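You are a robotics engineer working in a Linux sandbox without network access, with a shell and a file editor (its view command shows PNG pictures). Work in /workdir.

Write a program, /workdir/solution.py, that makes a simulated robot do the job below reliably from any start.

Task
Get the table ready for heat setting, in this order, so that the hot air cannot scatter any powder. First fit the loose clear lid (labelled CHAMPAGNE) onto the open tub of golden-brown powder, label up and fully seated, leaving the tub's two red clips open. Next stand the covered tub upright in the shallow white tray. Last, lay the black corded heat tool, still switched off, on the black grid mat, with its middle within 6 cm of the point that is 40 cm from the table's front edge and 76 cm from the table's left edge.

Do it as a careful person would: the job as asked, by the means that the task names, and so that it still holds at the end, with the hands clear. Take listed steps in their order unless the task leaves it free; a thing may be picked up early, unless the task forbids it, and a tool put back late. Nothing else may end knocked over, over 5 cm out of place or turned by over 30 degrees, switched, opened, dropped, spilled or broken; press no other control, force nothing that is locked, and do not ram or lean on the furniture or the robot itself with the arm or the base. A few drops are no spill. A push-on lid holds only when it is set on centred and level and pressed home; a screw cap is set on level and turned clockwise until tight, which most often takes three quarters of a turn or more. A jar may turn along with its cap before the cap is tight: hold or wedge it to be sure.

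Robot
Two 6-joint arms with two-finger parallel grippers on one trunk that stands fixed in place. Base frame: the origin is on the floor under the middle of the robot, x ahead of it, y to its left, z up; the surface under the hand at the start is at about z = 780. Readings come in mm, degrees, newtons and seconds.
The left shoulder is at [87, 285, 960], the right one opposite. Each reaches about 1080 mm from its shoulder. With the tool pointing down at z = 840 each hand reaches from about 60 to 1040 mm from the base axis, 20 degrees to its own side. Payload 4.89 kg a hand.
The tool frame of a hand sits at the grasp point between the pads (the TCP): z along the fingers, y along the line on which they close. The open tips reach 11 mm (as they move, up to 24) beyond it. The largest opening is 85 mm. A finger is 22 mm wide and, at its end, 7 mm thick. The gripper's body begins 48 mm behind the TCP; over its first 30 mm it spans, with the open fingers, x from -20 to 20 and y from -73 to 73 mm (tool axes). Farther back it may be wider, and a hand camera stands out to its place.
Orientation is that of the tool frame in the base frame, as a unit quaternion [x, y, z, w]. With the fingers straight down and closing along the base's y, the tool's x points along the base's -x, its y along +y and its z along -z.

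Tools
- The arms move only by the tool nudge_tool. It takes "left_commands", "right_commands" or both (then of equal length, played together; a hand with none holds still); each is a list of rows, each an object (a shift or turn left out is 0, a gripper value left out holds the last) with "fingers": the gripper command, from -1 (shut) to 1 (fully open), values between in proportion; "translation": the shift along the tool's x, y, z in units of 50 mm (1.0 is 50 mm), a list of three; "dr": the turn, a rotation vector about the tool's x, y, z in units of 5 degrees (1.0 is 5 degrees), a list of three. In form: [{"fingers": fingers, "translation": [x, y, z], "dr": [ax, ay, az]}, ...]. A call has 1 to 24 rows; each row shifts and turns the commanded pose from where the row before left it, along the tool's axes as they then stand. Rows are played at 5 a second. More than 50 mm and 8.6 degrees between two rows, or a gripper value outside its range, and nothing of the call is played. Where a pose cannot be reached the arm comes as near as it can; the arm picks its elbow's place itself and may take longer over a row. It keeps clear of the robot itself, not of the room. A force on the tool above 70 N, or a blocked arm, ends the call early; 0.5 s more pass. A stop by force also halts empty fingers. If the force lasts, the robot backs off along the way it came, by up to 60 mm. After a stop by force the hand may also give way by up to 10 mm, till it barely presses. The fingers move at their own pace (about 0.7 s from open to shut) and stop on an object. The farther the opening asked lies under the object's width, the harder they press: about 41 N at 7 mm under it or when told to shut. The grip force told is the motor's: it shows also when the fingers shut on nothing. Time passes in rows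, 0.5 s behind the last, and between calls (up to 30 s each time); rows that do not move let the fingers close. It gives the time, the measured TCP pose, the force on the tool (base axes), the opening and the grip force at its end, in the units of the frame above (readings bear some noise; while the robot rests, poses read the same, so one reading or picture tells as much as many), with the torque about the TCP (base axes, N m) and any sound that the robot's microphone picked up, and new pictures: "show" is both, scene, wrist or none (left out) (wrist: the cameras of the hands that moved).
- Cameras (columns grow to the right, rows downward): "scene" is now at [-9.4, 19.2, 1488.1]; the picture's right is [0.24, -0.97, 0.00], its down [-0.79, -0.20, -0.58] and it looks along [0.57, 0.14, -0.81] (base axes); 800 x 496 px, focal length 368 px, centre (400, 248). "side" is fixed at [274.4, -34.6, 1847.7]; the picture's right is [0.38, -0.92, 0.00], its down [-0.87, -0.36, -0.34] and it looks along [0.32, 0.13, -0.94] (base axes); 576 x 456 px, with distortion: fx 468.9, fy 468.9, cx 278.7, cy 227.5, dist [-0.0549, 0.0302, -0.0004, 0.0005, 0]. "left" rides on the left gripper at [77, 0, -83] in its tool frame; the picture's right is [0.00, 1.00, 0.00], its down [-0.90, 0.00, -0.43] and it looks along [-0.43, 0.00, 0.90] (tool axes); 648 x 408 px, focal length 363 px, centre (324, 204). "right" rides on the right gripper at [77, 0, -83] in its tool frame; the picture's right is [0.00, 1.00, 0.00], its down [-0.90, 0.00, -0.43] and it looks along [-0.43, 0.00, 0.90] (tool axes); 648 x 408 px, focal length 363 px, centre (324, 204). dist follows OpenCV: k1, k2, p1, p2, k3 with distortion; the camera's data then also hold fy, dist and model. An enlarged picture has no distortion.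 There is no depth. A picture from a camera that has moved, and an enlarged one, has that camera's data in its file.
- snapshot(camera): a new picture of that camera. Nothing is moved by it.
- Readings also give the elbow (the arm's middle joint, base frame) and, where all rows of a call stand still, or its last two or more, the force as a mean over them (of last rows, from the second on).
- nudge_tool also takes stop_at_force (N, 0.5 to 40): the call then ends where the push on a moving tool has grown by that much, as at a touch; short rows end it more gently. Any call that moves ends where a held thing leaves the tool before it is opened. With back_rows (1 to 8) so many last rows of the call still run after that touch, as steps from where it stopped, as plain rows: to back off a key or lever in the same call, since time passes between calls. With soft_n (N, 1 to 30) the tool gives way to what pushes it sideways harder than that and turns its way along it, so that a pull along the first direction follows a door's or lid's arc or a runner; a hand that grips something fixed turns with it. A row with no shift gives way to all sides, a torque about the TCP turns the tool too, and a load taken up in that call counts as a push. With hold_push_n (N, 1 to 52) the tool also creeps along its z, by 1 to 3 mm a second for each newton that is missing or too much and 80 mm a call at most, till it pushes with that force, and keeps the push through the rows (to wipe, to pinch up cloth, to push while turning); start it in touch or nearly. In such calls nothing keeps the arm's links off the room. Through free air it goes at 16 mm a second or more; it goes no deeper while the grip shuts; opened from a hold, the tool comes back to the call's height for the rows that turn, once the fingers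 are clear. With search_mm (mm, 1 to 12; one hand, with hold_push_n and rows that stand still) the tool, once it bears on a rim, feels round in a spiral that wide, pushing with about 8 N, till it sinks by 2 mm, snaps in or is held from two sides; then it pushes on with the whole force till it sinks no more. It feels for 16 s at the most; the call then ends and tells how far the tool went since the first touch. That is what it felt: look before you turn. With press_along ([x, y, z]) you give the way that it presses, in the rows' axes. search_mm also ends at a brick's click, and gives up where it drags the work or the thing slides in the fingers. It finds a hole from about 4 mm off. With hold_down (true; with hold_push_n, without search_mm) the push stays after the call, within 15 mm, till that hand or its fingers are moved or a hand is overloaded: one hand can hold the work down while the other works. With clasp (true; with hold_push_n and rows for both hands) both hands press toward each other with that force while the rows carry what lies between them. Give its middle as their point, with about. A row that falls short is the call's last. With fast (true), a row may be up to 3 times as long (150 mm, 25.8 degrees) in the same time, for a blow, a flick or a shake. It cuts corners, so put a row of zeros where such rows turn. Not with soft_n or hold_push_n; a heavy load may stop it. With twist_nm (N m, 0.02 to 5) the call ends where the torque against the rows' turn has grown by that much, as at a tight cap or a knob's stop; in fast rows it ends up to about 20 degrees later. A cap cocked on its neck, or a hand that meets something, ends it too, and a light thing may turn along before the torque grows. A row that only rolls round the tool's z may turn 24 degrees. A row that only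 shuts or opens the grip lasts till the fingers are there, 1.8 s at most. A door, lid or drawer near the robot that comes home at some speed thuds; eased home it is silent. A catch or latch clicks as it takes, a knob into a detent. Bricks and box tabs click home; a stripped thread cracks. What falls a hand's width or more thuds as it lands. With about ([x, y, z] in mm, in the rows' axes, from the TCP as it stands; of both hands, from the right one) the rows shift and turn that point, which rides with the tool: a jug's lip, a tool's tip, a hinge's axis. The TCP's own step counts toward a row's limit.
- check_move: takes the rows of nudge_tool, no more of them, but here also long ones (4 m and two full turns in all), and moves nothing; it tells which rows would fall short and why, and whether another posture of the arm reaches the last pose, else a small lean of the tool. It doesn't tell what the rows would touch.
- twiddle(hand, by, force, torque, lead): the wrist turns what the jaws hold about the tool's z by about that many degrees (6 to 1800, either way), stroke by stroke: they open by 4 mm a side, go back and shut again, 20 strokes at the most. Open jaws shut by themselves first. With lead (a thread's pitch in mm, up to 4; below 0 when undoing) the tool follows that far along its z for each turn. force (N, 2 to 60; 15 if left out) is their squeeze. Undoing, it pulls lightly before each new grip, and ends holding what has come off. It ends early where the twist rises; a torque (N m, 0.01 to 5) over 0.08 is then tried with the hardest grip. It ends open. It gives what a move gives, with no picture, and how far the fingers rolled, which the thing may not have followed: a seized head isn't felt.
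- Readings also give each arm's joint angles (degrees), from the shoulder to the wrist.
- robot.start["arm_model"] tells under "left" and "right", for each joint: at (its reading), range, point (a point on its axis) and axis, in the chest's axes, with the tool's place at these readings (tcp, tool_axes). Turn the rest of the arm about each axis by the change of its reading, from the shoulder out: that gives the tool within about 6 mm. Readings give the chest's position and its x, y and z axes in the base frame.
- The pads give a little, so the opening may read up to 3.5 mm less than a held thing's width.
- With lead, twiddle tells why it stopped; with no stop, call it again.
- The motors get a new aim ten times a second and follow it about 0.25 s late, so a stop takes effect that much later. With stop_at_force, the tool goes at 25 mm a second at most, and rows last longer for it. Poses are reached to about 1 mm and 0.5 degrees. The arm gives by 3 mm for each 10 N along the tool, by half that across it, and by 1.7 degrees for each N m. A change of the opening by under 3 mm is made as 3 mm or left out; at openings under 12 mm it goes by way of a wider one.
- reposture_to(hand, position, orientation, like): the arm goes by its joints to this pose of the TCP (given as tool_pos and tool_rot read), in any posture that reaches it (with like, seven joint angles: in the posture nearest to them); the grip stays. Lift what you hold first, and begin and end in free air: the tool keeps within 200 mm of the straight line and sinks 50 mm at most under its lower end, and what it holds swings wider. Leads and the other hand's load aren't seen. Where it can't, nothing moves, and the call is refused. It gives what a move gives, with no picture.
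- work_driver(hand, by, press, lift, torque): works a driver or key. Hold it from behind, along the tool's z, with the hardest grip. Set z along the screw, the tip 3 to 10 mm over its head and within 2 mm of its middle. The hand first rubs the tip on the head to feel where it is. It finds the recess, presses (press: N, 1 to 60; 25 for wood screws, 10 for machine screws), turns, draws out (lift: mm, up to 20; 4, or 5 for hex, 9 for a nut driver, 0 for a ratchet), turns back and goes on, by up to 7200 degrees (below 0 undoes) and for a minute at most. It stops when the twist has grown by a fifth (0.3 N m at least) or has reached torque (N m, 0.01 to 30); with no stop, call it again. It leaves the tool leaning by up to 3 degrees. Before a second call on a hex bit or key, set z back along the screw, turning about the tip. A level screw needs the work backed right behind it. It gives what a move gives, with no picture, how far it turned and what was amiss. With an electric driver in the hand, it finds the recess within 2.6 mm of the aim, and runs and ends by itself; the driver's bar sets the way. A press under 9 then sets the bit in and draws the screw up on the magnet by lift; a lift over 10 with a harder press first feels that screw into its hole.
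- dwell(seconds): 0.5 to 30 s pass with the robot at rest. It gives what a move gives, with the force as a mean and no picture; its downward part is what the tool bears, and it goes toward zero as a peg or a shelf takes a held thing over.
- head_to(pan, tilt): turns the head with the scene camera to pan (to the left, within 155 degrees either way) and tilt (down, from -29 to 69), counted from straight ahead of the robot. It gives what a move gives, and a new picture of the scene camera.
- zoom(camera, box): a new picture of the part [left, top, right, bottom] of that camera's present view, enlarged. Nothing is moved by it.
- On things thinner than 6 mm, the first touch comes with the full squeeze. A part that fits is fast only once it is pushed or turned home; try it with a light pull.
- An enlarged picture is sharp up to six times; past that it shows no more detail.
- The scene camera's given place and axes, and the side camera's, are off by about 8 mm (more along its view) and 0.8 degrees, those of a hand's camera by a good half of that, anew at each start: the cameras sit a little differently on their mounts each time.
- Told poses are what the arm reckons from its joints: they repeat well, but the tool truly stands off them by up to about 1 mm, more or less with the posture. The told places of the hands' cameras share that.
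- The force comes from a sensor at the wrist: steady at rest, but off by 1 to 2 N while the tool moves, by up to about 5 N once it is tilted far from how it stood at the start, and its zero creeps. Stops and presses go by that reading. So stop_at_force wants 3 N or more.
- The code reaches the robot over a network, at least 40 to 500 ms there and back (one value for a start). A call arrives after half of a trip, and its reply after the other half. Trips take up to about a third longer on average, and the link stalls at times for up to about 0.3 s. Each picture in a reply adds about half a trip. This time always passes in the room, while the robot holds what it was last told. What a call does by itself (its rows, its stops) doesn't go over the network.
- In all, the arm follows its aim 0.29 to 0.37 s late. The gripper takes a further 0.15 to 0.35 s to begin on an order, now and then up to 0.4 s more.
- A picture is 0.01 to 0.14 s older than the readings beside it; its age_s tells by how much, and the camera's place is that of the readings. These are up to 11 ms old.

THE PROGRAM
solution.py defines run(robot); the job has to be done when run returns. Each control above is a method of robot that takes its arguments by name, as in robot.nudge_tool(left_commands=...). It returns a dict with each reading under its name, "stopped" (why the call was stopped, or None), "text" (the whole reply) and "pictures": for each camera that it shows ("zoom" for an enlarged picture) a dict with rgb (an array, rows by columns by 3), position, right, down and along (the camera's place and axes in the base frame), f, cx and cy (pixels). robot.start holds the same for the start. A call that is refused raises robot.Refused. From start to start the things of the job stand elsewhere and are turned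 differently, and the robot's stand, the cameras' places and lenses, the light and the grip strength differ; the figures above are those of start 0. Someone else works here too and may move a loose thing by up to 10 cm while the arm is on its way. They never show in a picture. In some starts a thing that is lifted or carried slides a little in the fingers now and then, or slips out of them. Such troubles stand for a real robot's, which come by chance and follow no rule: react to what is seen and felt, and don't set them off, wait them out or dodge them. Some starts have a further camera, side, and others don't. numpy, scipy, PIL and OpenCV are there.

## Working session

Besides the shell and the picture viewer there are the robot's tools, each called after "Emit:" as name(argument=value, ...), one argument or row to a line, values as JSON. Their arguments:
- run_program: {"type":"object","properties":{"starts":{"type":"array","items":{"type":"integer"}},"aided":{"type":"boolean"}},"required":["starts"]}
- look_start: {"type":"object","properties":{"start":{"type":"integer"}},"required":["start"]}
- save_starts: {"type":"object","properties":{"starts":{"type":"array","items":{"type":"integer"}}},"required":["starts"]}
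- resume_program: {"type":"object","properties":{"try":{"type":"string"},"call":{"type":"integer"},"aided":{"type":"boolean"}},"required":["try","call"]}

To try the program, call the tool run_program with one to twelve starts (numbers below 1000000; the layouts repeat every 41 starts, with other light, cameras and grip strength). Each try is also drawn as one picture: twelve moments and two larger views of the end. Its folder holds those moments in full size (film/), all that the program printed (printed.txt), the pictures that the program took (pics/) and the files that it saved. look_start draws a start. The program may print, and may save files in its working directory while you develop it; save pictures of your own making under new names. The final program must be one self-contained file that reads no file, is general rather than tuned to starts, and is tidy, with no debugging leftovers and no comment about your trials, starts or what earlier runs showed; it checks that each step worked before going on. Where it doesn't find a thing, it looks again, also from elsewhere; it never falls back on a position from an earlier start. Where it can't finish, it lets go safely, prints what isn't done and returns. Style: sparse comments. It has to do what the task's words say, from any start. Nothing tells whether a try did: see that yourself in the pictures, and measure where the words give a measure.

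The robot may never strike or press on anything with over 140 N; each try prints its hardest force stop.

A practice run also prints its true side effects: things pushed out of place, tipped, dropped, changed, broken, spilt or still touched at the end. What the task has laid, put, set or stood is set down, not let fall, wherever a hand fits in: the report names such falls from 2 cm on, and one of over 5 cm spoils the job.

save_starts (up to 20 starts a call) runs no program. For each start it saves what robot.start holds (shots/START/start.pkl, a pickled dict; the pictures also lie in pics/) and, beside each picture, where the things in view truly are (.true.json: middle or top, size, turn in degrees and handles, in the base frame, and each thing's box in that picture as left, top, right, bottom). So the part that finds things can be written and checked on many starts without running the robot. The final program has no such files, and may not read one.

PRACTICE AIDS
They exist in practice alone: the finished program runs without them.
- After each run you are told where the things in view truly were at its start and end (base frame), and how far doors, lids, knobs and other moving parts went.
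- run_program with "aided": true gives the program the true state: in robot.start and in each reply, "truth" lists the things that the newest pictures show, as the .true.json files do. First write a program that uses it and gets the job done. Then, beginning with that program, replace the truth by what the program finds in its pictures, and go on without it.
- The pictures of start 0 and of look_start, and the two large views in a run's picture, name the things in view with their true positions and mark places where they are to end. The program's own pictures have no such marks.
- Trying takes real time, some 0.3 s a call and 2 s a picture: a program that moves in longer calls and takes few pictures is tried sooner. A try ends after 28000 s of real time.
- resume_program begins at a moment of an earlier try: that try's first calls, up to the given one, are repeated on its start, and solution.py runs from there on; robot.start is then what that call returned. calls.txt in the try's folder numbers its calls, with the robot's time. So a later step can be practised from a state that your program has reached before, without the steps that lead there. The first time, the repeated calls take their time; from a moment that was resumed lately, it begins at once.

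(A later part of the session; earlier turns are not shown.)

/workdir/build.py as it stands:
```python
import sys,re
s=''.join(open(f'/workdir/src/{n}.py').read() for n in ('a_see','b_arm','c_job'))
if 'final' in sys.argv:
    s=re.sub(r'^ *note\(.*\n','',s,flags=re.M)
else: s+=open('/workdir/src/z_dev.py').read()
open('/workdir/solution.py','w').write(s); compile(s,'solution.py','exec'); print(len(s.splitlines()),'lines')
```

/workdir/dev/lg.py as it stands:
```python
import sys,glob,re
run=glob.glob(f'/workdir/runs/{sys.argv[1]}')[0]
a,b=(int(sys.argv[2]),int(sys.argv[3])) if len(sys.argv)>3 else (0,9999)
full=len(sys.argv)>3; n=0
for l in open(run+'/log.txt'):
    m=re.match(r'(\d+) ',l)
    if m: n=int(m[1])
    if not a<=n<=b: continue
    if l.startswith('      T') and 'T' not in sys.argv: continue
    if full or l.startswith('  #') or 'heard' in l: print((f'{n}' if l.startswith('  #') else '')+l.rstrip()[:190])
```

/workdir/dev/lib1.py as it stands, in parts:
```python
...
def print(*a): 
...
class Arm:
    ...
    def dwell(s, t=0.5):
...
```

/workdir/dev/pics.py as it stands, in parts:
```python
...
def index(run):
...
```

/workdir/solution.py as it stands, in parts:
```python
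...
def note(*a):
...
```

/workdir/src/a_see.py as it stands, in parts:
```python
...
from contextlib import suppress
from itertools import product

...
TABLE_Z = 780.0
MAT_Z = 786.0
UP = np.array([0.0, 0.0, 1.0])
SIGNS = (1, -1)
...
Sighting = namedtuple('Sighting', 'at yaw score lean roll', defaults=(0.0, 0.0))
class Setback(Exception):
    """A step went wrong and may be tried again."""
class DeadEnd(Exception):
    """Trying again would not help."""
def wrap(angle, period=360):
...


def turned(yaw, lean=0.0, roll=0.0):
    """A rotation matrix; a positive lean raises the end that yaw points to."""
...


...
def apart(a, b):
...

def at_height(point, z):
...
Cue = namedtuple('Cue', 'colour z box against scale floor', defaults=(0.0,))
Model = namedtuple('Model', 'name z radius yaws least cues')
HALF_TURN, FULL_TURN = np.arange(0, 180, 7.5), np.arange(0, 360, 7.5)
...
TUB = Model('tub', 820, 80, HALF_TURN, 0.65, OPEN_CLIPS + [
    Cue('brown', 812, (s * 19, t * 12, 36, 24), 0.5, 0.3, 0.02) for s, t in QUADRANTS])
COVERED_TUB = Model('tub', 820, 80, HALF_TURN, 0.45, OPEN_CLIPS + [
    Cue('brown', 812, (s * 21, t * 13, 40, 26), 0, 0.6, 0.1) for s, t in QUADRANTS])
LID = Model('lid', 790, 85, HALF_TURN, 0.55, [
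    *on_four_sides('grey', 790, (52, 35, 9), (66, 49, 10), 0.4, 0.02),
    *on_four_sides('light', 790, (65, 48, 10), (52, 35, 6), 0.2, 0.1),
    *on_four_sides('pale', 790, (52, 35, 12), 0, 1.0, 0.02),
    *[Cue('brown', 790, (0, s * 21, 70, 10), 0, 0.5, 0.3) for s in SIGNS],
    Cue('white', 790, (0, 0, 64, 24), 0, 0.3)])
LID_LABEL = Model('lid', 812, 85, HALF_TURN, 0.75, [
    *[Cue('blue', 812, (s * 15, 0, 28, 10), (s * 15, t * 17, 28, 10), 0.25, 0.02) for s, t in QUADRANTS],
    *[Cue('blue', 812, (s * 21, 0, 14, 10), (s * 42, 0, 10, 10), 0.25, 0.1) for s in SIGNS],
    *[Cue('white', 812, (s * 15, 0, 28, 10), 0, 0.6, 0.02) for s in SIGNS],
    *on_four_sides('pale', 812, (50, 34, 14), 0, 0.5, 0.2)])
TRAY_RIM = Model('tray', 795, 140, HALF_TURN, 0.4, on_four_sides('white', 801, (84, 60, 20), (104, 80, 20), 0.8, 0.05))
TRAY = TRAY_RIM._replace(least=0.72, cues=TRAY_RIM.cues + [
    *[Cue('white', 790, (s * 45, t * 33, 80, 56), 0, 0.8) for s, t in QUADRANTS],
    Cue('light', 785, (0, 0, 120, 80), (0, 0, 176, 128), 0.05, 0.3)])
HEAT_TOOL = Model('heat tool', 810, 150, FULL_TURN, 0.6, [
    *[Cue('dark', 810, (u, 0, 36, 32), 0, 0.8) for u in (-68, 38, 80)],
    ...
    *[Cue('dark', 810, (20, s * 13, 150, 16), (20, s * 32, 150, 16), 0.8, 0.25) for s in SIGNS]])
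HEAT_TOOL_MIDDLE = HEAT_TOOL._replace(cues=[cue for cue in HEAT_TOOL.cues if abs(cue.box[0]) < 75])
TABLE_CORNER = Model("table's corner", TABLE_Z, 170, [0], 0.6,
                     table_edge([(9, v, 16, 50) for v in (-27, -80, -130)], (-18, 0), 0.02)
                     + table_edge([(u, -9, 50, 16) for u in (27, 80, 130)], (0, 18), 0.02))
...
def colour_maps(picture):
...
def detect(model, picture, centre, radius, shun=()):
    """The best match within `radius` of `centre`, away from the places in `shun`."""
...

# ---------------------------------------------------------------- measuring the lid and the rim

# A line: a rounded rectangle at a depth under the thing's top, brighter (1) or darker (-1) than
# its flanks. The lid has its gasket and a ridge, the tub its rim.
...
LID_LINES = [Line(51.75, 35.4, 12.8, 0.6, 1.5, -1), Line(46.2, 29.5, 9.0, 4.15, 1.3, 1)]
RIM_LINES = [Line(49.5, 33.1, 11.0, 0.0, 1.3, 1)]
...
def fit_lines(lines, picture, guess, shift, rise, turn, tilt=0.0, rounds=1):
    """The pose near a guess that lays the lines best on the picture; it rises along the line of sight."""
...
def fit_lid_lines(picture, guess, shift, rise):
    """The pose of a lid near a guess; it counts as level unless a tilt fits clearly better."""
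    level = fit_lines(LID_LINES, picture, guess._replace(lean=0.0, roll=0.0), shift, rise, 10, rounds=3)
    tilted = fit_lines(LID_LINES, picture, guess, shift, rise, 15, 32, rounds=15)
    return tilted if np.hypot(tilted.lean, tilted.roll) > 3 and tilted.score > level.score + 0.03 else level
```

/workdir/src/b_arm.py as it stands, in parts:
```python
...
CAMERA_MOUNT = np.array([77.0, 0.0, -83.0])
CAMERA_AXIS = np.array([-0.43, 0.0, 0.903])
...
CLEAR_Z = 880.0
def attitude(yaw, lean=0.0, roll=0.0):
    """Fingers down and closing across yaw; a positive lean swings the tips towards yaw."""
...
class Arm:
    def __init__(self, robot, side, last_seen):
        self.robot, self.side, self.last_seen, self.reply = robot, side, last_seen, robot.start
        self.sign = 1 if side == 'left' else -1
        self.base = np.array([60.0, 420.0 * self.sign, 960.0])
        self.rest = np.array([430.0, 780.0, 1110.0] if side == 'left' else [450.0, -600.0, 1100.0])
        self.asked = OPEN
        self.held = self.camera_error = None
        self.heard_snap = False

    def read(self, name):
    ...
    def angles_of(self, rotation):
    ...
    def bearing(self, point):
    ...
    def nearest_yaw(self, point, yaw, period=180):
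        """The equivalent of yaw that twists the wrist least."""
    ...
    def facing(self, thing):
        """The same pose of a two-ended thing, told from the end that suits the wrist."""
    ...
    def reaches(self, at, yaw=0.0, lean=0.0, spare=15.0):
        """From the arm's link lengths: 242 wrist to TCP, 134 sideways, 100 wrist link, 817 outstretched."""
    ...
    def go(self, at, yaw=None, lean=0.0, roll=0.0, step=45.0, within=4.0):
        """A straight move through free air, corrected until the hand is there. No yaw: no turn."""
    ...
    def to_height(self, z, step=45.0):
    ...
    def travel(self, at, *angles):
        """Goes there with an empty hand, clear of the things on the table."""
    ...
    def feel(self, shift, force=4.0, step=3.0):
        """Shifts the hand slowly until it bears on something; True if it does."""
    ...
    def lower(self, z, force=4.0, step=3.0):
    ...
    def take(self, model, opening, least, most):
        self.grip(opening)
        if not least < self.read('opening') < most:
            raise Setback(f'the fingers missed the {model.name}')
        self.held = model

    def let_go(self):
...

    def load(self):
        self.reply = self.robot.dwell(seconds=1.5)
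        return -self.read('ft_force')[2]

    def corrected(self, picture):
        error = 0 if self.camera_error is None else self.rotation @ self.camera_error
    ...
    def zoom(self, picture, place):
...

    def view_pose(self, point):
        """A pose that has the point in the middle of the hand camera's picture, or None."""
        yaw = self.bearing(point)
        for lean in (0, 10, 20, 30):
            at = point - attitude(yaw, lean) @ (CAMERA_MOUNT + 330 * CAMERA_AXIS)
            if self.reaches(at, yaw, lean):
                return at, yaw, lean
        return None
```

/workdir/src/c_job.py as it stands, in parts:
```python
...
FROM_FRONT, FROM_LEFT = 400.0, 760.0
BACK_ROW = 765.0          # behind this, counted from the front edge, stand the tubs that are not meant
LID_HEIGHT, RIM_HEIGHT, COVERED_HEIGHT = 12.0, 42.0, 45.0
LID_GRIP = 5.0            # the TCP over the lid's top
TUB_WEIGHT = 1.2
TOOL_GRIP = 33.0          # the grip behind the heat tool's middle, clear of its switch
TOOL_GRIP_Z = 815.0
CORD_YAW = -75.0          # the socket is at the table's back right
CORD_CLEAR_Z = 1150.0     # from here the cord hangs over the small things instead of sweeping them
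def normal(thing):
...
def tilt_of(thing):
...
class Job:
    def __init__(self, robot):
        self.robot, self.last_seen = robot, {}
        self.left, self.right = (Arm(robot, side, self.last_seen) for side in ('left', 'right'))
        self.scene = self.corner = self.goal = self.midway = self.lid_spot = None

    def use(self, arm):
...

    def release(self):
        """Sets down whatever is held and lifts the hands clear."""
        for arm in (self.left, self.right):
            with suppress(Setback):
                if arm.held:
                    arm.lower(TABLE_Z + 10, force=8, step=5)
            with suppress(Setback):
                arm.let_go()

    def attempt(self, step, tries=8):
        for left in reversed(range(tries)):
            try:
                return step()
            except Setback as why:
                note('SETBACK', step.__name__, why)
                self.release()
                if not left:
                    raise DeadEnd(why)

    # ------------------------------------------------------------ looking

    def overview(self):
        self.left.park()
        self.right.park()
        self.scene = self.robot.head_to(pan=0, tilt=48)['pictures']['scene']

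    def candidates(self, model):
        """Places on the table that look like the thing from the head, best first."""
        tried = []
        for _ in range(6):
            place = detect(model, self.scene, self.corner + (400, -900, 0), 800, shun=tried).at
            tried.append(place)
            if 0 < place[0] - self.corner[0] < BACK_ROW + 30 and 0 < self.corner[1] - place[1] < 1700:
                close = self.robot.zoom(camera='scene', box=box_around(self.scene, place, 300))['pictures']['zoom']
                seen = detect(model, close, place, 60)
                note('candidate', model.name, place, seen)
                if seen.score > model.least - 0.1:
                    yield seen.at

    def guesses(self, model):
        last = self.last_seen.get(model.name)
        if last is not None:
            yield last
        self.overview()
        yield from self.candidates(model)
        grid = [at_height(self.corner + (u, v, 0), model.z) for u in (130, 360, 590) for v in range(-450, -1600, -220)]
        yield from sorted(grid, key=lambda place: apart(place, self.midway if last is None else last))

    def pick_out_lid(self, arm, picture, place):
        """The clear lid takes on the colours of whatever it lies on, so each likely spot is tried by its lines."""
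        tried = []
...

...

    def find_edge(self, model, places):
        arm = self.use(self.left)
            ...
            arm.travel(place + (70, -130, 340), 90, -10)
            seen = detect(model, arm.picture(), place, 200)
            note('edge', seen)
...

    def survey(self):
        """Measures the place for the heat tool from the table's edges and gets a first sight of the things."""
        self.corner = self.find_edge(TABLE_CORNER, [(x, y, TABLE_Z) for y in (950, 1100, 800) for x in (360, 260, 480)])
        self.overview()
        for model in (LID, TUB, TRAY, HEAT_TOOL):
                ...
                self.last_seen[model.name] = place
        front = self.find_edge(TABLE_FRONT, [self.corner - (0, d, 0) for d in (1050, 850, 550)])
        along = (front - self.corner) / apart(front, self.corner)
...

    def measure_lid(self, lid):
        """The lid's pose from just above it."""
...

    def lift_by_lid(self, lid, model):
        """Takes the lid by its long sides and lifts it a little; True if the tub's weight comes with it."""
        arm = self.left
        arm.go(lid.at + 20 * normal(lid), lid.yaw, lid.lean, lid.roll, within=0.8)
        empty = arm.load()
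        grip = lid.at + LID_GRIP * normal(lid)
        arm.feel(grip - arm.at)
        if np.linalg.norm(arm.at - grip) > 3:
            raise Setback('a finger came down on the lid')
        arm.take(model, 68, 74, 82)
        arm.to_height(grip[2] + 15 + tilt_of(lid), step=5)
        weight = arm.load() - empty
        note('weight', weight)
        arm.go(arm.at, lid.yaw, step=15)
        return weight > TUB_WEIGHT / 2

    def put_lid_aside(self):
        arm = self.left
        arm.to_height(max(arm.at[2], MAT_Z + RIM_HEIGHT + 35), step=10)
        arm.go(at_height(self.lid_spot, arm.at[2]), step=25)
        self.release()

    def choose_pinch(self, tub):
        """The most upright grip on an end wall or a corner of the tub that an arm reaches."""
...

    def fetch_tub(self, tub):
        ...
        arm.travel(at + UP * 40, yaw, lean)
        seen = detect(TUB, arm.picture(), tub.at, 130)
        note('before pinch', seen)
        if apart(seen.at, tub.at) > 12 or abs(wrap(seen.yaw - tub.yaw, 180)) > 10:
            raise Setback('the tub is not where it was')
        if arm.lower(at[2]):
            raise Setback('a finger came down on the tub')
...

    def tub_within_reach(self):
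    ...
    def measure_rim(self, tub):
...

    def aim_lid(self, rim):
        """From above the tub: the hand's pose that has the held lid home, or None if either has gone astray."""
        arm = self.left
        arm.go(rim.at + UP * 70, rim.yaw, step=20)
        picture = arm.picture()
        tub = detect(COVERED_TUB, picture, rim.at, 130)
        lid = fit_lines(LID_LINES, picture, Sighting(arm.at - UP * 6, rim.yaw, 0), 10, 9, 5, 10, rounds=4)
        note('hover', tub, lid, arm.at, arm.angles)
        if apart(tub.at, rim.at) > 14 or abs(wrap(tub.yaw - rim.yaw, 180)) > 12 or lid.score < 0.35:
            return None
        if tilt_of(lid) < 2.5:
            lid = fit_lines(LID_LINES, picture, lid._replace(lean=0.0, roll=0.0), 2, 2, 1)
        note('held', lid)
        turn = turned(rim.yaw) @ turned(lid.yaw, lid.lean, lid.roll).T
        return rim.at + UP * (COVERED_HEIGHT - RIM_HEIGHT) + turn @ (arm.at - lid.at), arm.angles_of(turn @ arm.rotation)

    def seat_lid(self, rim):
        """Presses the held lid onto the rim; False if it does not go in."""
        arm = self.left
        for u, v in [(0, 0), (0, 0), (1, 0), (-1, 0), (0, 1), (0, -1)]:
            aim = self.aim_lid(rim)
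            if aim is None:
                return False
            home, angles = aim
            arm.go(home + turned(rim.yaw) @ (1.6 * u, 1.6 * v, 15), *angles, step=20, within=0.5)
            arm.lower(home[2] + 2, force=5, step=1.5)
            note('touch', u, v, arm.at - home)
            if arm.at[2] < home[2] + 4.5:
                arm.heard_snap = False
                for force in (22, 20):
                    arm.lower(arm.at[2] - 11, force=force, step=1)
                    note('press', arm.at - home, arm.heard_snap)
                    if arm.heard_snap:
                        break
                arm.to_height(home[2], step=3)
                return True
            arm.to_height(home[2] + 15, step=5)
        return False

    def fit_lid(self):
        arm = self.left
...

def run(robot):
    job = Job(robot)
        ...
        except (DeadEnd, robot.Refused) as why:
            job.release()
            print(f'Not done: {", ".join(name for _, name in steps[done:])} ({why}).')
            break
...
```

```bash
cd /workdir && python3 dev/lg.py 012_start24 | sed -n 7,45p; echo; python3 dev/lg.py 012_start7 | sed -n 7,85p | cut -c1-150
```

```text
11  # goal [698.2 195.7 786. ] [295. 954. 780.] [299.   -6.3 780. ]
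14  # spot ([461.6 -48.9 812. ] 27.50 0.96 0.00 0.00) ([469.1 -51.6 798.5] 24.72 0.65 0.00 0.00)
19  # calibrate [([471.4 -49.9 797.2] 24.46 0.82 0.00 0.00), ([469.3 -50.6 797.5] 24.40 0.83 0.00 0.00)]
22  # lid ([470.5 -50.4 791.4] 24.43 0.85 0.00 0.00)
26  # spot ([459.4 -46.8 812. ] 28.00 0.96 0.00 0.00) ([468.6 -50.7 792.9] 24.71 0.66 0.00 0.00)
28  # inspect tub [710.7 293.1 820. ] ([699.6 290.1 820. ] 63.50 0.96 0.00 0.00)
31  # rim ([699.6 292.8 827.6] 64.38 0.68 0.00 0.00)
35  # spot ([460.1 -45.5 812. ] 27.50 0.95 0.00 0.00) ([468.5 -50.4 792.9] 24.72 0.62 0.00 0.00)
38  # lid ([470.6 -50.4 791.7] 24.44 0.85 0.00 0.00)
44  # weight 1.00
50  # hover ([699.2 294.1 820. ] 61.00 0.67 0.00 0.00) ([699.2 293.2 890.8] 63.89 0.65 -0.19 0.02) [698.8 292.7 897.9] [64.4 -0.1  0.1]
50  # held ([699.2 293.3 890.6] 64.01 0.65 0.00 0.00)
54  # touch 0 0 [ 0.1 -0.3  2.3]
55 L t112.9 [699.5, 292.2, 835.5] F[-3.1, 0.2, 13.6] o78.3 g19.2 22 ['heard: snap']
55  # press [ 0.4  0.1 -2.4] True
61  # lid ([699.9 292.3 829.8] 64.69 0.67 0.00 0.00)
63  # inspect tub [699.6 290.1 820. ] ([699.9 288.8 820. ] 64.50 0.86 0.00 0.00)
67  # inspect tray [378.  357.1 795. ] ([373.9 358.2 795. ] 117.00 0.83 0.00 0.00)
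70  # lid ([699.7 292.2 829.8] 64.88 0.68 0.00 0.00)
70  # off [206.7 260.3  34.8]
75  # SETBACK stand_tub the tub slipped out of the hand
79  # inspect tub [700.  292.5 820. ] ([702.2 287.3 820. ] 67.50 0.86 0.00 0.00)
83  # inspect tray [373.9 358.2 795. ] ([374.4 357.3 795. ] 117.00 0.83 0.00 0.00)
87  # lid ([701.3 290.4 829.8] 68.06 0.68 0.00 0.00)
87  # off [208.1 260.9  34.8]
93  # weight 2.00
97  # tray end 362.90 ([374.4 357.3 795. ] 117.00 0.83 0.00 0.00) [360.1 382.5 865.3]
99  # floor [374.6 357.7 833.2]
104  # inspect tub [374.6 357.7 820. ] ([379.7 354.9 820. ] 117.00 0.84 0.00 0.00)
105  # tray around ([378.2 237.  795. ] -9.00 0.05 0.00 0.00)
107  # inspect tray [374.4 357.3 795. ] ([372.2 357.2 795. ] 117.00 0.67 0.00 0.00)
111  # candidate tray [896.6 816.1 795. ] ([903.6 816.2 795. ] 92.50 0.68 0.00 0.00)
113  # inspect tray [903.6 816.2 795. ] ([906.5 806.2 795. ] 85.00 0.71 0.00 0.00)
114  # candidate tray [843.  346.8 795. ] ([842.9 347.8 795. ] 6.50 0.66 0.00 0.00)
116  # inspect tray [842.9 347.8 795. ] ([842.4 351.7 795. ] 5.50 0.70 0.00 0.00)
117  # candidate tray [378.5 356.2 795. ] ([378.  357.1 795. ] 116.50 0.63 0.00 0.00)
121  # inspect tray [378.  357.1 795. ] ([372.7 356.3 795. ] 117.00 0.68 0.00 0.00)
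124  # inspect tray [425. 284. 795.] ([370.4 355.6 795. ] 116.50 0.65 0.00 0.00)
127  # inspect tray [370.4 355.6 795. ] ([371.8 357.4 795. ] 117.00 0.67 0.00 0.00)

13  # edge ([185.9 182.9 780. ] 1 0.73 0.00 0.00)
15  # edge ([284.1 423.  780. ] 0 0.83 0.00 0.00)
15  # goal [684.5 187.7 786. ] [283.1 947.  780. ] [284.1 423.  780. ]
18  # spot ([462.5 -39.9 812. ] 28.50 0.96 0.00 0.00) ([469.5 -43.1 797.1] 25.40 0.63 0.00 0.00)
23  # calibrate [([463.3 -50.7 795.4] 25.27 0.83 0.00 0.00), ([476.  -50.5 795.4] 25.28 0.81 0.00 0.00)]
26  # lid ([469.5 -50.7 791.7] 25.25 0.85 0.00 0.00)
30  # spot ([460.7 -45.9 812. ] 29.00 0.96 0.00 0.00) ([469.6 -49.7 793.7] 25.42 0.65 0.00 0.00)
32  # inspect tub [942.8 192.6 820. ] ([936.3 184.  820. ] 164.00 0.97 0.00 0.00)
32  # pinch left [889.2 197.5 843. ] 74.00 0
35  # before pinch ([938.4 180.9 820. ] 154.50 0.92 0.00 0.00)
45  # inspect tub [684.5 187.7 820. ] ([683.8 189.  820. ] 165.00 0.97 0.00 0.00)
48  # rim ([684.5 187.5 827.2] -15.98 0.91 0.00 0.00)
52  # spot ([457.4 -48.5 812. ] 28.00 0.96 0.00 0.00) ([469.5 -50.1 793.5] 25.35 0.71 0.00 0.00)
55  # lid ([469.6 -50.7 791.6] 25.24 0.85 0.00 0.00)
61  # weight 0.80
67  # hover ([685.  189.4 820. ] 163.00 0.52 0.00 0.00) ([685.7 186.1 890.2] -15.95 0.82 0.57 0.57) [685.1 187.3 896.8] [-16.2  -0.    0.3]
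67  # held ([685.6 186.3 890.7] -16.01 0.81 0.00 0.00)
71  # touch 0 0 [0.1 0.4 2.6]
72 L t141.8 [684.3, 188.6, 834.8] F[-2.4, 1.7, 14.5] o78.4 g39.0 22 ['heard: snap']
72  # press [ 0.3  0.1 -1.5] True
78  # lid ([684.7 187.6 830.1] -15.97 0.86 0.00 0.00)
80  # inspect tub [683.8 189.  820. ] ([686.4 187.2 820. ] 166.00 0.80 0.00 0.00)
82  # inspect tray [382.1 210.3 795. ] ([376.3 202.3 795. ] 117.00 0.82 0.00 0.00)
84  # lid ([684.6 187.7 830.2] -15.92 0.86 0.00 0.00)
84  # off [153.  268.1  35.2]
90  # weight 1.70
94  # tray end 362.90 ([376.3 202.3 795. ] 117.00 0.82 0.00 0.00) [362.8 229.4 864. ]
96  # floor [376.7 202.2 833.5]
100  # inspect tub [376.7 202.2 820. ] ([378.2 201.8 820. ] 117.00 0.83 0.00 0.00)
101  # tray around ([376.8 202.3 795. ] 117.00 0.67 0.00 0.00)
103  # lid ([376.  201.4 827.4] -63.23 0.72 -0.54 3.60)
103  # off [ 0.4  1.2 32.4]
109  # weight 1.50
113  # tray end 362.90 ([376.8 202.3 795. ] 117.00 0.67 0.00 0.00) [363.5 228.7 864.3]
115  # floor [376.7 202.1 834.5]
119  # inspect tub [376.7 202.1 820. ] ([377.2 201.2 820. ] 118.00 0.83 0.00 0.00)
120  # tray around ([376.7 202.1 795. ] 117.00 0.67 0.00 0.00)
122  # lid ([375.4 200.7 827.2] -62.72 0.71 -0.39 3.63)
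122  # off [ 0.7  1.8 32.2]
128  # weight 1.60
132  # tray end 362.90 ([376.7 202.1 795. ] 117.00 0.67 0.00 0.00) [363.2 228.6 865.1]
134  # floor [377.4 202.  834.8]
138  # inspect tub [377.4 202.  820. ] ([377.4 202.  820. ] 118.00 0.83 0.00 0.00)
139  # tray around ([376.1 202.4 795. ] 117.00 0.68 0.00 0.00)
141  # lid ([375.6 201.6 827.3] -62.81 0.71 -0.42 3.44)
141  # off [ 0.6  0.8 32.3]
148  # weight 1.60
152  # tray end 362.90 ([376.1 202.4 795. ] 117.00 0.68 0.00 0.00) [362.4 229.  864.4]
154  # floor [376.3 202.2 834.5]
158  # inspect tub [376.3 202.2 820. ] ([376.9 201.4 820. ] 118.00 0.83 0.00 0.00)
159  # tray around ([376.4 202.3 795. ] 117.00 0.67 0.00 0.00)
161  # lid ([375.3 201.6 827.4] -62.22 0.71 -0.63 3.29)
161  # off [ 0.1  1.3 32.4]
167  # weight 2.10
171  # tray end 362.90 ([376.4 202.3 795. ] 117.00 0.67 0.00 0.00) [363.4 229.1 864.7]
173  # floor [375.9 201.4 834.4]
175  # SETBACK stand_tub the tub does not stand in the tray
177  # inspect tub [375.9 201.4 820. ] ([376.5 200.6 820. ] 118.00 0.83 0.00 0.00)
178  # tray around ([376.3 202.7 795. ] 117.00 0.67 0.00 0.00)
180  # lid ([375.2 200.4 827.5] -62.30 0.71 -0.52 3.83)
180  # off [ 1.6  2.  32.5]
186  # weight 1.30
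190  # tray end 362.90 ([376.3 202.7 795. ] 117.00 0.67 0.00 0.00) [362.3 230.3 864.6]
192  # floor [376.  202.  835.2]
196  # inspect tub [376. 202. 820.] ([376. 202. 820.] 118.00 0.83 0.00 0.00)
197  # tray around ([376. 202. 795.] 117.00 0.67 0.00 0.00)
199  # lid ([375.  201.8 827.5] -62.45 0.72 -0.38 3.56)
199  # off [ 0.3  1.  32.5]
205  # weight 1.80
209  # tray end 362.90 ([376. 202. 795.] 117.00 0.67 0.00 0.00) [362.3 228.6 864.7]
211  # floor [376.5 202.1 834.2]
215  # inspect tub [376.5 202.1 820. ] ([376.5 202.1 820. ] 117.00 0.83 0.00 0.00)
216  # tray around ([376.5 202.1 795. ] 117.00 0.68 0.00 0.00)
218  # lid ([375.6 201.6 828.3] -62.96 0.65 0.00 0.00)
218  # off [ 0.   1.  33.3]
221  # inspect heat tool [ 775.7 -515.7  810. ] ([ 780.  -521.5  810. ] 232.50 0.87 0.00 0.00)
224  # above tool ([ 783.1 -517.6  810. ] 232.50 0.85 0.00 0.00) ([ 780.  -521.5  810. ] 232.50 0.87 0.00 0.00)
231  # laid [683.8 -22.9 820.3]
237  # inspect heat tool [683.8 -22.9 810. ] ([674.3   3.  810. ] 279.50 0.70 0.00 0.00)
```

```bash
cd /workdir && python3 dev/lg.py 012_start7 237 250 | cut -c1-170; python3 dev/pics.py 012_start1 122 124 116 012_start7 13 240 012_start0 89
```

```text
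237 snapshot {'camera': 'left'}
237  # inspect heat tool [683.8 -22.9 810. ] ([674.3   3.  810. ] 279.50 0.70 0.00 0.00)
238 L t420.7 [629.9, 15.1, 1024.1] F[0.3, -0.3, 0.1] o66.4 g0.0
239 L t423.0 [679.0, -30.2, 884.7] F[0.1, -0.5, 0.3] o66.4 g0.1
240 snapshot {'camera': 'left'}
240  # above tool ([643.4  17.7 810. ] 203.00 0.58 0.00 0.00) ([674.3   3.  810. ] 279.50 0.70 0.00 0.00)
240  # SETBACK lay_tool the heat tool is not where it was
241 L t425.1 [679.0, -30.2, 884.6] F[-0.1, -0.3, 0.5] o85.2 g0.1
242 L t427.4 [620.5, 40.1, 1025.0] F[0.2, -0.3, 0.1] o85.2 g0.1
243 snapshot {'camera': 'left'}
243  # inspect heat tool [674.3   3.  810. ] ([675.4   3.  810. ] 280.50 0.71 0.00 0.00)
244 L t429.3 [620.7, 39.9, 1024.9] F[0.2, -0.5, 0.1] o66.4 g0.1
245 L t431.6 [681.4, -29.0, 884.5] F[0.6, -0.3, 1.1] o66.4 g0.1
246 snapshot {'camera': 'left'}
246  # above tool ([643.4  17.2 810. ] 204.00 0.58 0.00 0.00) ([675.4   3.  810. ] 280.50 0.71 0.00 0.00)
246  # SETBACK lay_tool the heat tool is not where it was
247 L t433.6 [681.3, -30.0, 884.6] F[0.1, -0.3, 0.6] o85.2 g0.0
248 L t436.0 [621.8, 40.7, 1025.1] F[0.5, -0.5, 0.1] o85.2 g0.0
249 snapshot {'camera': 'left'}
249  # inspect heat tool [675.4   3.  810. ] ([675.4   3.  810. ] 280.50 0.70 0.00 0.00)
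250 L t438.1 [621.8, 40.6, 1024.9] F[0.2, -0.4, 0.0] o66.4 g0.1
```

View /workdir/v/m.png

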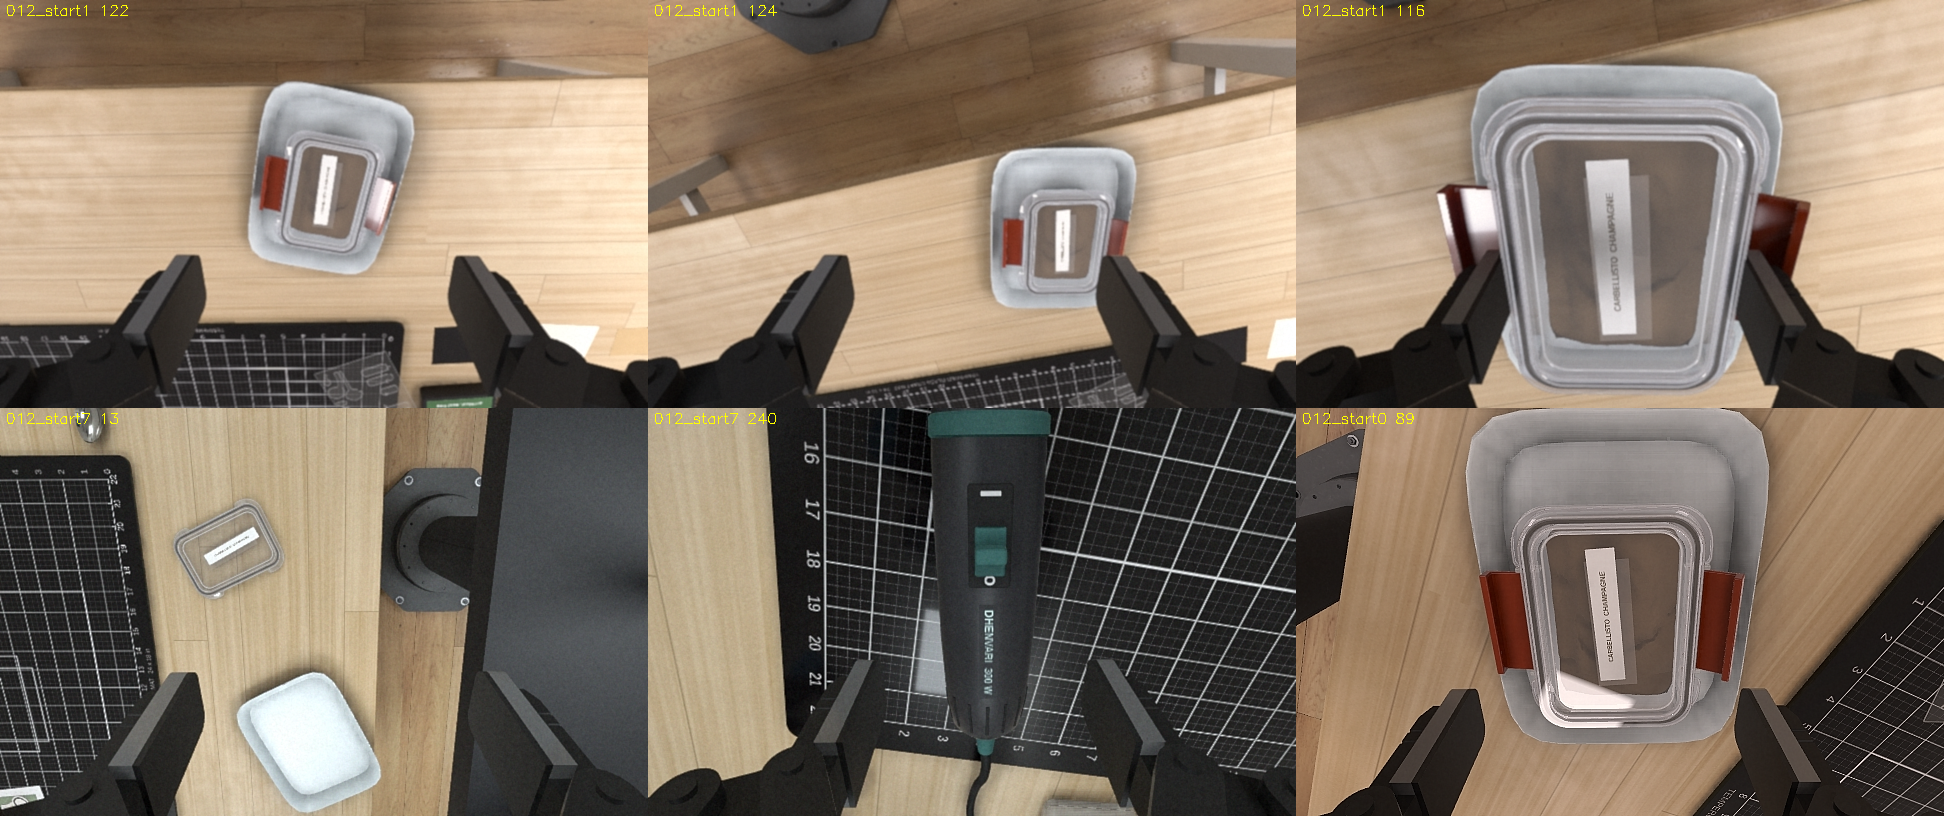

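```bash
cd /workdir && cat > dev/t8.py <<'E'
import sys,time,re,glob; sys.path[:0]=['dev','src']
from pics import pic as rpic
from a_see import *
np.set_printoptions(precision=1,suppress=True,linewidth=200)
print('rim through lid')
for run,rimcall,hov,at,yaw in [('012_start1',70,89,(790.2,236.8,827.4),40.84),('012_start24',31,50,(699.6,292.8,827.6),64.38),('012_start7',48,67,(684.5,187.5,827.2),-15.98),('011_start0',23,35,(870.8,127.9,827.7),-63.5)]:
    a=fit_lines(RIM_LINES,rpic(run,rimcall),Sighting(np.array(at),yaw,0),12,12,4,rounds=3)
    p=rpic(run,hov)
    b=fit_lines(RIM_LINES,p,a,4,2,3)
    neg=[fit_lines(RIM_LINES,p,a._replace(at=a.at+turned(yaw)@d),4,2,3).score for d in [(15,0,0),(-15,0,0),(0,15,0),(0,-15,0),(30,0,0),(-30,0,0),(25,25,0),(-40,10,0)]]
    print(run,a.at,f'{a.score:.2f}',b.at-a.at,f'{b.yaw-a.yaw:.1f} {b.score:.2f}',np.round(np.array(neg)*100))
print('tray end')
END=Model('tray',801,130,[0],0.4,[*[Cue('white',801,(84,s*22,10,40),(101,s*22,10,40),0.6,0.02) for s in SIGNS],*[Cue('white',801,(64,s*60,24,10),(64,s*77,24,10),0.6,0.02) for s in SIGNS]])
for run,n,at,yaw in [('012_start1',116,(486.5,410.9,795),-12),('012_start24',97,(374.4,357.3,795),-63),('012_start7',94,(376.3,202.3,795),-63),('012_start0',80,(486.4,381.9,795),-63.5)]:
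    p=rpic(run,n); m=END._replace(yaws=[yaw+180]); at=np.array(at)
    k=detect(m,p,at,4)
    neg=[detect(m,p,at+turned(yaw)@d,4).score for d in [(25,0,0),(-25,0,0),(0,25,0),(0,-25,0),(50,0,0),(25,25,0)]]
    print(run,k.at-at,k.yaw-yaw-180,f'{k.score:.2f}',np.round(np.array(neg)*100))
print('tool')
for run,n,at,yaw in [('012_start7',240,(675,9,810),280),('012_start7',224,(779,-522,810),233),('012_start0',136,(522,-269,810),243)]:
    p=rpic(run,n); m=HEAT_TOOL_MIDDLE._replace(yaws=[yaw]); at=np.array(at,float)
    k=detect(m,p,at,12)
    neg=[detect(m,p,at+turned(yaw)@d,12).score for d in [(35,0,0),(-35,0,0),(0,35,0),(0,-35,0),(0,60,0),(60,0,0)]]
    print(run,(k.at-at)@turned(yaw),k.yaw-yaw,f'{k.score:.2f}',np.round(np.array(neg)*100))
E
python3 dev/t8.py
```

```text
rim through lid
012_start1 [788.1 237.3 821. ] 0.83 [-0.1  0.4  0.3] 0.0 0.58 [39. 45. 36. 34. 24. 26. 34. 17.]
012_start24 [700.4 293.5 833.1] 0.68 [ 0.   0.1 -0. ] 0.2 0.47 [36. 24. 34. 30. 32. 22. 31. 15.]
012_start7 [680.8 192.7 830.5] 0.91 [0.1 0.2 0.2] -0.1 0.69 [47. 31. 37. 36. 28. 26. 33. 21.]
011_start0 [868.9 123.4 828.6] 0.91 [-0.3 -0.3  0.6] -0.2 0.63 [39. 28. 36. 24. 36. 27. 38. 15.]
tray end
012_start1 [-1.4 -1.5  6. ] -3 0.88 [13. 69. 84. 80. 45. 10.]
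012_start24 [-4.5  2.3  6. ] -1 0.91 [46. 31. 28. 84. 53. 12.]
012_start7 [0.8 9.4 6. ] 0 0.91 [13. 85. 87. 59. 53. 24.]
012_start0 [-0.5 -3.6  6. ] 0.0 0.89 [32. 32. 65. 82. 39. 12.]
tool
012_start7 [6. 6. 0.] -1 0.47 [66.  0. 44. 38.  0. 66.]
012_start7 [-6.  1.  0.] 0 0.85 [81.  0. 60. 58. 10. 71.]
012_start0 [12. -4.  0.] 0 0.80 [81.  0. 42. 58.  1. 81.]
```

```bash
cd /workdir && python3 - <<'E'
p='src/a_see.py'; s=open(p).read()
s=s.replace("COVERED_TUB = Model('tub', 820,","COVERED_TUB = Model('covered tub', 820,")
old=s[s.index("HEAT_TOOL_MIDDLE ="):s.index("TABLE_CORNER =")]
s=s.replace(old,'''HEAT_TOOL_RING = Model('heat tool', 810, 90, FULL_TURN, 0.4, [
    Cue('teal', 826, (-41, s * 14, 10, 10), (u, s * v, 10, 10), 0.4, 0.01)
    for s, (u, v) in product(SIGNS, [(-62, 14), (-20, 14), (-41, 38)])])
''')
s=s.replace("HEAT_TOOL = Model(",'''TRAY_END = Model('tray', 801, 130, FULL_TURN, 0.6, [
    *[Cue('white', 801, (-84, s * 22, 10, 40), (-101, s * 22, 10, 40), 0.6, 0.02) for s in SIGNS],
    *[Cue('white', 801, (-64, s * 62, 24, 8), (-64, s * 75, 24, 8), 0.6, 0.02) for s in SIGNS]])
HEAT_TOOL = Model(''',1)
s=s.replace('''

# ---------------------------------------------------------------- measuring the lid and the rim''','''

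def still_there(model, picture, thing):
    """Whether a last look shows the thing as it was found."""
    seen = detect(model._replace(yaws=thing.yaw + np.arange(-15, 16, 7.5)), picture, thing.at, 60)
    note('still there', model.name, seen, thing)
    return seen.score > model.least and apart(seen.at, thing.at) < 15 and abs(seen.yaw - thing.yaw) < 14


# ---------------------------------------------------------------- measuring the lid and the rim''')
s=s.replace("np.hypot(tilted.lean, tilted.roll) > 3 and","np.hypot(tilted.lean, tilted.roll) > 5.5 and")
open(p,'w').write(s)

p='src/b_arm.py'; s=open(p).read()
s=s.replace("self.held = self.camera_error = None","self.held = self.came_from = self.camera_error = None")
s=s.replace("        self.held = model\n","        self.held, self.came_from = model, self.at\n")
s=s.replace('''    def load(self):
        self.reply = self.robot.dwell(seconds=1.5)
        return -self.read('ft_force')[2]

''','''    def put_back(self):
        """Sets down whatever is held, if possible where it came from, and lifts the hand clear."""
        with suppress(Setback):
            if self.held and apart(self.at, self.came_from) > 5:
                self.to_height(max(self.at[2], CLEAR_Z - 15), step=10)
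                self.go(at_height(self.came_from, self.at[2]), step=20)
        with suppress(Setback):
            if self.held:
                self.lower(TABLE_Z + 10, force=8)
        with suppress(Setback):
            self.let_go()

''')
old=s[s.index("    def view_pose("):]
s=s.replace(old,'''    def view_pose(self, point, swing):
        """A pose that has the point in the middle of the hand camera's picture, or None."""
        for yaw, lean in product(self.bearing(point) + np.array([swing, 0]), (0, 10, -10, 20, -20, 30)):
            at = point - attitude(yaw, lean) @ (CAMERA_MOUNT + 330 * CAMERA_AXIS)
            if self.reaches(at, yaw, lean):
                return at, yaw, lean
        return None
''')
open(p,'w').write(s)

p='src/c_job.py'; s=open(p).read()
def swap(a,b,new):
    global s
    s=s[:s.index(a)]+new+s[s.index(b):]
s=s.replace("BACK_ROW = 765.0 ","BACK_ROW = 720.0 ").replace("TUB_WEIGHT = 1.2\n","")
s=s.replace("self.robot, self.last_seen = robot, {}","self.robot, self.last_seen, self.missed_at = robot, {}, {}")
s=s.replace("self.scene = self.corner = self.goal","self.scene = self.view = self.corner = self.goal")
swap("    def release(self):","    # ------------------------------------------------------------ looking",'''    def attempt(self, step, tries=8):
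        for left in reversed(range(tries)):
            try:
                return step()
            except Setback as why:
                note('SETBACK', step.__name__, why)
                self.left.put_back()
                self.right.put_back()
                if not left:
                    raise DeadEnd(why)

    def expect(self, model, thing, in_sight):
        """Breaks off when a last look misses the thing, unless it has been found anew at that very place."""
        if not in_sight and apart(self.missed_at.get(model.name, (0, 0)), thing.at) > 6:
            self.missed_at[model.name] = thing.at
            raise Setback(f'the {model.name} is not where it was')

''')
s=s.replace("BACK_ROW + 30","BACK_ROW + 20")
s=s.replace("        if last is not None:\n            yield last\n","        if last is not None:\n            yield from [last] * 3\n")
swap("    def pick_out_lid(","    def find_edge(",'''    def pick_out_lid(self, arm, place):
        """The clear lid takes on the colours of whatever it lies on, so each likely spot is tried by its lines."""
        tried = []
        for model in (LID_LABEL, LID, LID_LABEL, LID_LABEL):
            seen = detect(model, self.view, place, 170, shun=tried)
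            if seen.score > model.least:
                tried.append(seen.at)
                lid = fit_lid_lines(arm.zoom(self.view, seen.at), seen, 13, 28)
                note('spot', seen, lid)
                if lid.score > 0.42:
                    return lid
        return None

    def inspect(self, model, place, swing):
        """A close look with a hand camera at what lies around a place."""
        for _ in range(3):
            arms = [self.right, self.left] if model is HEAT_TOOL and place[1] < -100 else [self.left, self.right]
            arm = next((arm for arm in arms if arm.view_pose(place, swing)), None)
            if arm is None:
                return None
            self.use(arm).travel(*arm.view_pose(place, swing))
            self.view = arm.picture()
            if model in (LID, COVERED_TUB):
                return self.pick_out_lid(arm, place)
            seen = detect(model, self.view, place, 170)
            note('inspect', model.name, place, seen)
            if seen.score < model.least - 0.15:
                return None
            if apart(seen.at, place) < 40:
                return seen if seen.score > model.least else None
            place = seen.at
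        return None

    def find(self, model):
        """Each look comes from another side, so that no glare or finger hides the thing for good."""
        for place, swing in zip(self.guesses(model), cycle((0, 55, -55))):
            seen = self.inspect(model, place, swing)
            if seen and seen.at[0] - self.corner[0] < BACK_ROW:
                self.last_seen[model.name] = seen.at
                return seen
        raise DeadEnd(f'the {model.name} was not found')

''')
s=s.replace("def find_edge(self, model, places):","def find_edge(self, model, places, radius):").replace("arm.picture(), place, 200)","arm.picture(), place, radius)")
s=s.replace('''        self.corner = self.find_edge(TABLE_CORNER, [(x, y, TABLE_Z) for y in (950, 1100, 800) for x in (360, 260, 480)])
''','''        places = [(x, y, TABLE_Z) for y in (950, 1100, 800) for x in (360, 260, 480)]
        self.corner = self.find_edge(TABLE_CORNER, places, 200)
''')
s=s.replace("for d in (1050, 850, 550)])","for d in (1050, 850, 550, 350)], 60)")
swap("    def lift_by_lid(","    def choose_pinch(",'''    def lift_by_lid(self, lid, model):
        """Takes the lid by its long sides and lifts it a little; True if the tub's red clips come with it."""
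        arm = self.left
        arm.go(lid.at + 20 * normal(lid), lid.yaw, lid.lean, lid.roll, within=0.8)
        grip = lid.at + LID_GRIP * normal(lid)
        arm.feel(grip - arm.at)
        if np.linalg.norm(arm.at - grip) > 3:
            raise Setback('a finger came down on the lid')
        arm.take(model, 68, 74, 82)
        before = colour_maps(arm.picture())['red'] > 0.9
        arm.to_height(grip[2] + 25 + tilt_of(lid), step=6)
        after = colour_maps(arm.picture())['red'] > 0.9
        note('clips', (before & after).sum(), (before | after).sum())
        if tilt_of(lid):
            arm.go(arm.at, lid.yaw, step=15)
        fast = (before & after).sum() > 0.5 * (before | after).sum() + 200
        arm.held, arm.came_from = (COVERED_TUB, grip) if fast else (LID, self.lid_spot)
        self.last_seen[arm.held.name] = lid.at
        return fast

''')
s=s.replace('''        seen = detect(TUB, arm.picture(), tub.at, 130)
        note('before pinch', seen)
        if apart(seen.at, tub.at) > 12 or abs(wrap(seen.yaw - tub.yaw, 180)) > 10:
            raise Setback('the tub is not where it was')
''','''        self.expect(TUB, tub, still_there(TUB, arm.picture(), tub))
''')
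swap("    def aim_lid(","def run(robot):",'''    def aim_lid(self, rim):
        """Looks through the held lid from above the tub and gives the hand's pose that has the lid home."""
        arm = self.left
        arm.go(rim.at + UP * 70, rim.yaw, step=20)
        picture = arm.picture()
        again = fit_lines(RIM_LINES, picture, rim, 3, 1, 2)
        note('hover', again)
        self.expect(TUB, rim, again.score > 0.6 * rim.score or still_there(COVERED_TUB, picture, rim))
        lid = fit_lines(LID_LINES, picture, Sighting(arm.at - UP * 6, rim.yaw, 0), 10, 9, 5, 10, rounds=4)
        note('held', lid, arm.at, arm.angles)
        if lid.score < 0.35:
            raise Setback('the lid sits askew in the fingers')
        if tilt_of(lid) < 2.5:
            lid = fit_lines(LID_LINES, picture, lid._replace(lean=0.0, roll=0.0), 2, 2, 1)
        turn = turned(rim.yaw) @ turned(lid.yaw, lid.lean, lid.roll).T
        return rim.at + UP * (COVERED_HEIGHT - RIM_HEIGHT) + turn @ (arm.at - lid.at), arm.angles_of(turn @ arm.rotation)

    def seat_lid(self, rim):
        """Feels whether the held lid enters the rim, and only then presses it home."""
        arm = self.left
        for u, v in [(0, 0), (0, 0), (1, 0), (-1, 0), (0, 1), (0, -1)]:
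            home, angles = self.aim_lid(rim)
            arm.go(home + turned(rim.yaw) @ (1.6 * u, 1.6 * v, 15), *angles, step=20, within=0.5)
            arm.lower(home[2] + 2, force=5, step=1.5)
            note('touch', u, v, arm.at - home)
            if arm.at[2] < home[2] + 4.5:
                arm.heard_snap = False
                for _ in range(2):
                    if not arm.heard_snap:
                        arm.lower(arm.at[2] - 11, force=22, step=1)
                        note('press', arm.at - home, arm.heard_snap)
                arm.to_height(home[2], step=3)
                return arm.let_go()
            arm.to_height(home[2] + 15, step=5)
        raise Setback('the lid did not go onto the tub')

    def fit_lid(self):
        arm = self.left
        lid = self.find(LID)
        if lid.at[2] > MAT_Z + 25 or apart(lid.at, self.last_seen.get(TUB.name, self.goal)) < 125:
            fast = self.lift_by_lid(self.measure_lid(lid), LID)
            arm.put_back()
            if fast:
                return
        rim = self.measure_rim(self.tub_within_reach())
        self.lift_by_lid(self.measure_lid(self.find(LID)), LID)
        arm.to_height(TABLE_Z + 50, step=10)
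        if apart(arm.at, rim.at) > 150:
            arm.go(at_height(rim.at + (arm.at - rim.at) * 140 / apart(arm.at, rim.at), arm.at[2]), step=25)
        arm.to_height(rim.at[2] + 35, step=12)
        self.seat_lid(rim)
        lid = self.measure_lid(rim._replace(at=rim.at + UP * (COVERED_HEIGHT - RIM_HEIGHT)))
        if tilt_of(lid) or lid.at[2] > rim.at[2] + 8:
            raise Setback('the lid does not sit flat')
        self.last_seen[COVERED_TUB.name] = lid.at

    # ------------------------------------------------------------ the tray

    def tray_around(self, tub):
        """The tray, if the tub that has just been found stands in it or on it."""
        if apart(tub.at, self.last_seen.get(TRAY.name, (0, 0))) > 130:
            return None
        tray = detect(TRAY_RIM, self.view, tub.at, 110)
        note('tray around', tray)
        return tray if tray.score > TRAY_RIM.least else None

    def carry_tub(self, tray):
        arm = self.left
        floor = TABLE_Z + COVERED_HEIGHT + LID_GRIP + 3
        tray = arm.facing(tray)
        arm.to_height(floor + 32, step=8)
        arm.go(at_height(tray.at - turned(tray.yaw) @ (22, 0, 0), floor + 32), tray.yaw, step=20)
        self.expect(TRAY, tray, still_there(TRAY_END, arm.picture(), tray))
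        arm.go(at_height(tray.at, floor + 32), step=15, within=2)
        arm.lower(floor - 8, step=2)
        note('floor', arm.at)
        if arm.at[2] > floor + 10:
            raise Setback('the tub came down on the rim of the tray')
        arm.let_go()

    def stand_tub(self):
        for _ in range(5):
            tub = self.find(COVERED_TUB)
            tray = self.tray_around(tub) or self.find(TRAY)
            lid = self.measure_lid(tub)
            off = abs((lid.at - tray.at) @ turned(tray.yaw))
            note('off', off)
            if off[0] < 25 and off[1] < 20 and not tilt_of(lid) and abs(lid.at[2] - TABLE_Z - COVERED_HEIGHT) < 9:
                return
            if self.lift_by_lid(lid, COVERED_TUB):
                self.carry_tub(tray)
            else:
                self.left.put_back()
                self.attempt(self.fit_lid)
        raise Setback('the tub does not stand in the tray')

    # ------------------------------------------------------------ the heat tool

    def carry_tool(self, tool):
        """Takes the heat tool to its place, or to where the other arm can take over."""
        grip = at_height(tool.at + turned(tool.yaw) @ (TOOL_GRIP, 0, 0), TOOL_GRIP_Z)
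        arm = self.use(self.left if self.left.reaches(grip + UP * 80, spare=50) else self.right)
        place = (self.goal if arm is self.left else self.midway) + turned(CORD_YAW) @ (TOOL_GRIP, 0, 0)
        turn = wrap(CORD_YAW - tool.yaw)
        yaw = min((arm.nearest_yaw(grip, tool.yaw + end, 360) for end in (0, 180)),
                  key=lambda yaw: max(abs(yaw - arm.bearing(grip)), abs(yaw + turn - arm.bearing(place))))
        arm.grip(66)
        arm.travel(at_height(tool.at, CLEAR_Z), yaw)
        self.expect(HEAT_TOOL, tool, still_there(HEAT_TOOL_RING, arm.picture(), tool))
        arm.go(grip + UP * 50)
        if arm.lower(grip[2], step=5):
            raise Setback('a finger came down on the heat tool')
        arm.take(HEAT_TOOL, 33, 37, 50)
        arm.to_height(grip[2] + 55, step=12)
        for point, angle in ((at_height(grip, CORD_CLEAR_Z), yaw), (at_height(place, CORD_CLEAR_Z), yaw + turn)):
            while not arm.reaches(point, spare=30):
                point = point + at_height(arm.base - point, 0) * 0.02
            arm.go(point, angle, step=25)
        arm.go(at_height(place, TOOL_GRIP_Z + 45), step=20)
        arm.lower(TOOL_GRIP_Z - 12, force=8)
        note('laid', arm.at)
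        arm.let_go()

    def lay_tool(self):
        for _ in range(4):
            tool = self.find(HEAT_TOOL)
            if apart(tool.at, self.goal) < 30:
                return
            self.carry_tool(tool)
        raise Setback('the heat tool is not at its place')


''')
s=s.replace("            job.release()\n","            job.left.put_back()\n            job.right.put_back()\n")
open(p,'w').write(s)
p='src/a_see.py'; s=open(p).read()
s=s.replace("from itertools import product","from itertools import cycle, product"); open(p,'w').write(s)
E
python3 build.py; grep -n "release\|put_lid_aside\|\.load(" solution.py
cat > dev/t9.py <<'E'
import sys; sys.path[:0]=['dev','src']
from pics import pic as rpic
import a_see
from a_see import *
np.set_printoptions(precision=1,suppress=True,linewidth=200)
a_see.note=lambda t,n,s,th: print('   ',n,(s.at-th.at)[:2]@turned(th.yaw)[:2,:2],f'{s.yaw-th.yaw:.0f} {s.score:.2f}',end='')
for run,n,at,yaw in [('012_start1',116,(486.5,410.9,795),-12),('012_start24',97,(374.4,357.3,795),-63),('012_start7',94,(376.3,202.3,795),-63),('012_start0',80,(486.4,381.9,795),-63.5)]:
    print(still_there(TRAY_END,rpic(run,n),Sighting(np.array(at),yaw,0)))
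for run,n,at,yaw in [('012_start7',240,(675,9,810),280),('012_start7',224,(779,-522,810),233),('012_start0',136,(522,-269,810),243)]:
    print(still_there(HEAT_TOOL_RING,rpic(run,n),Sighting(np.array(at,float),yaw,0)))
E
python3 dev/t9.py
```

```text
863 lines
    tray [-0.6 -1. ] -2 0.87True
    tray [-3.  -4.1] -2 0.91True
    tray [-7.3  6.4] 2 0.91True
    tray [ 4.  -3.9] -2 0.89True
    heat tool [-1.1  0. ] -1 0.96True
    heat tool [4.1 0.7] -0 0.88True
    heat tool [ 6.5 -7.8] -6 0.94True
```

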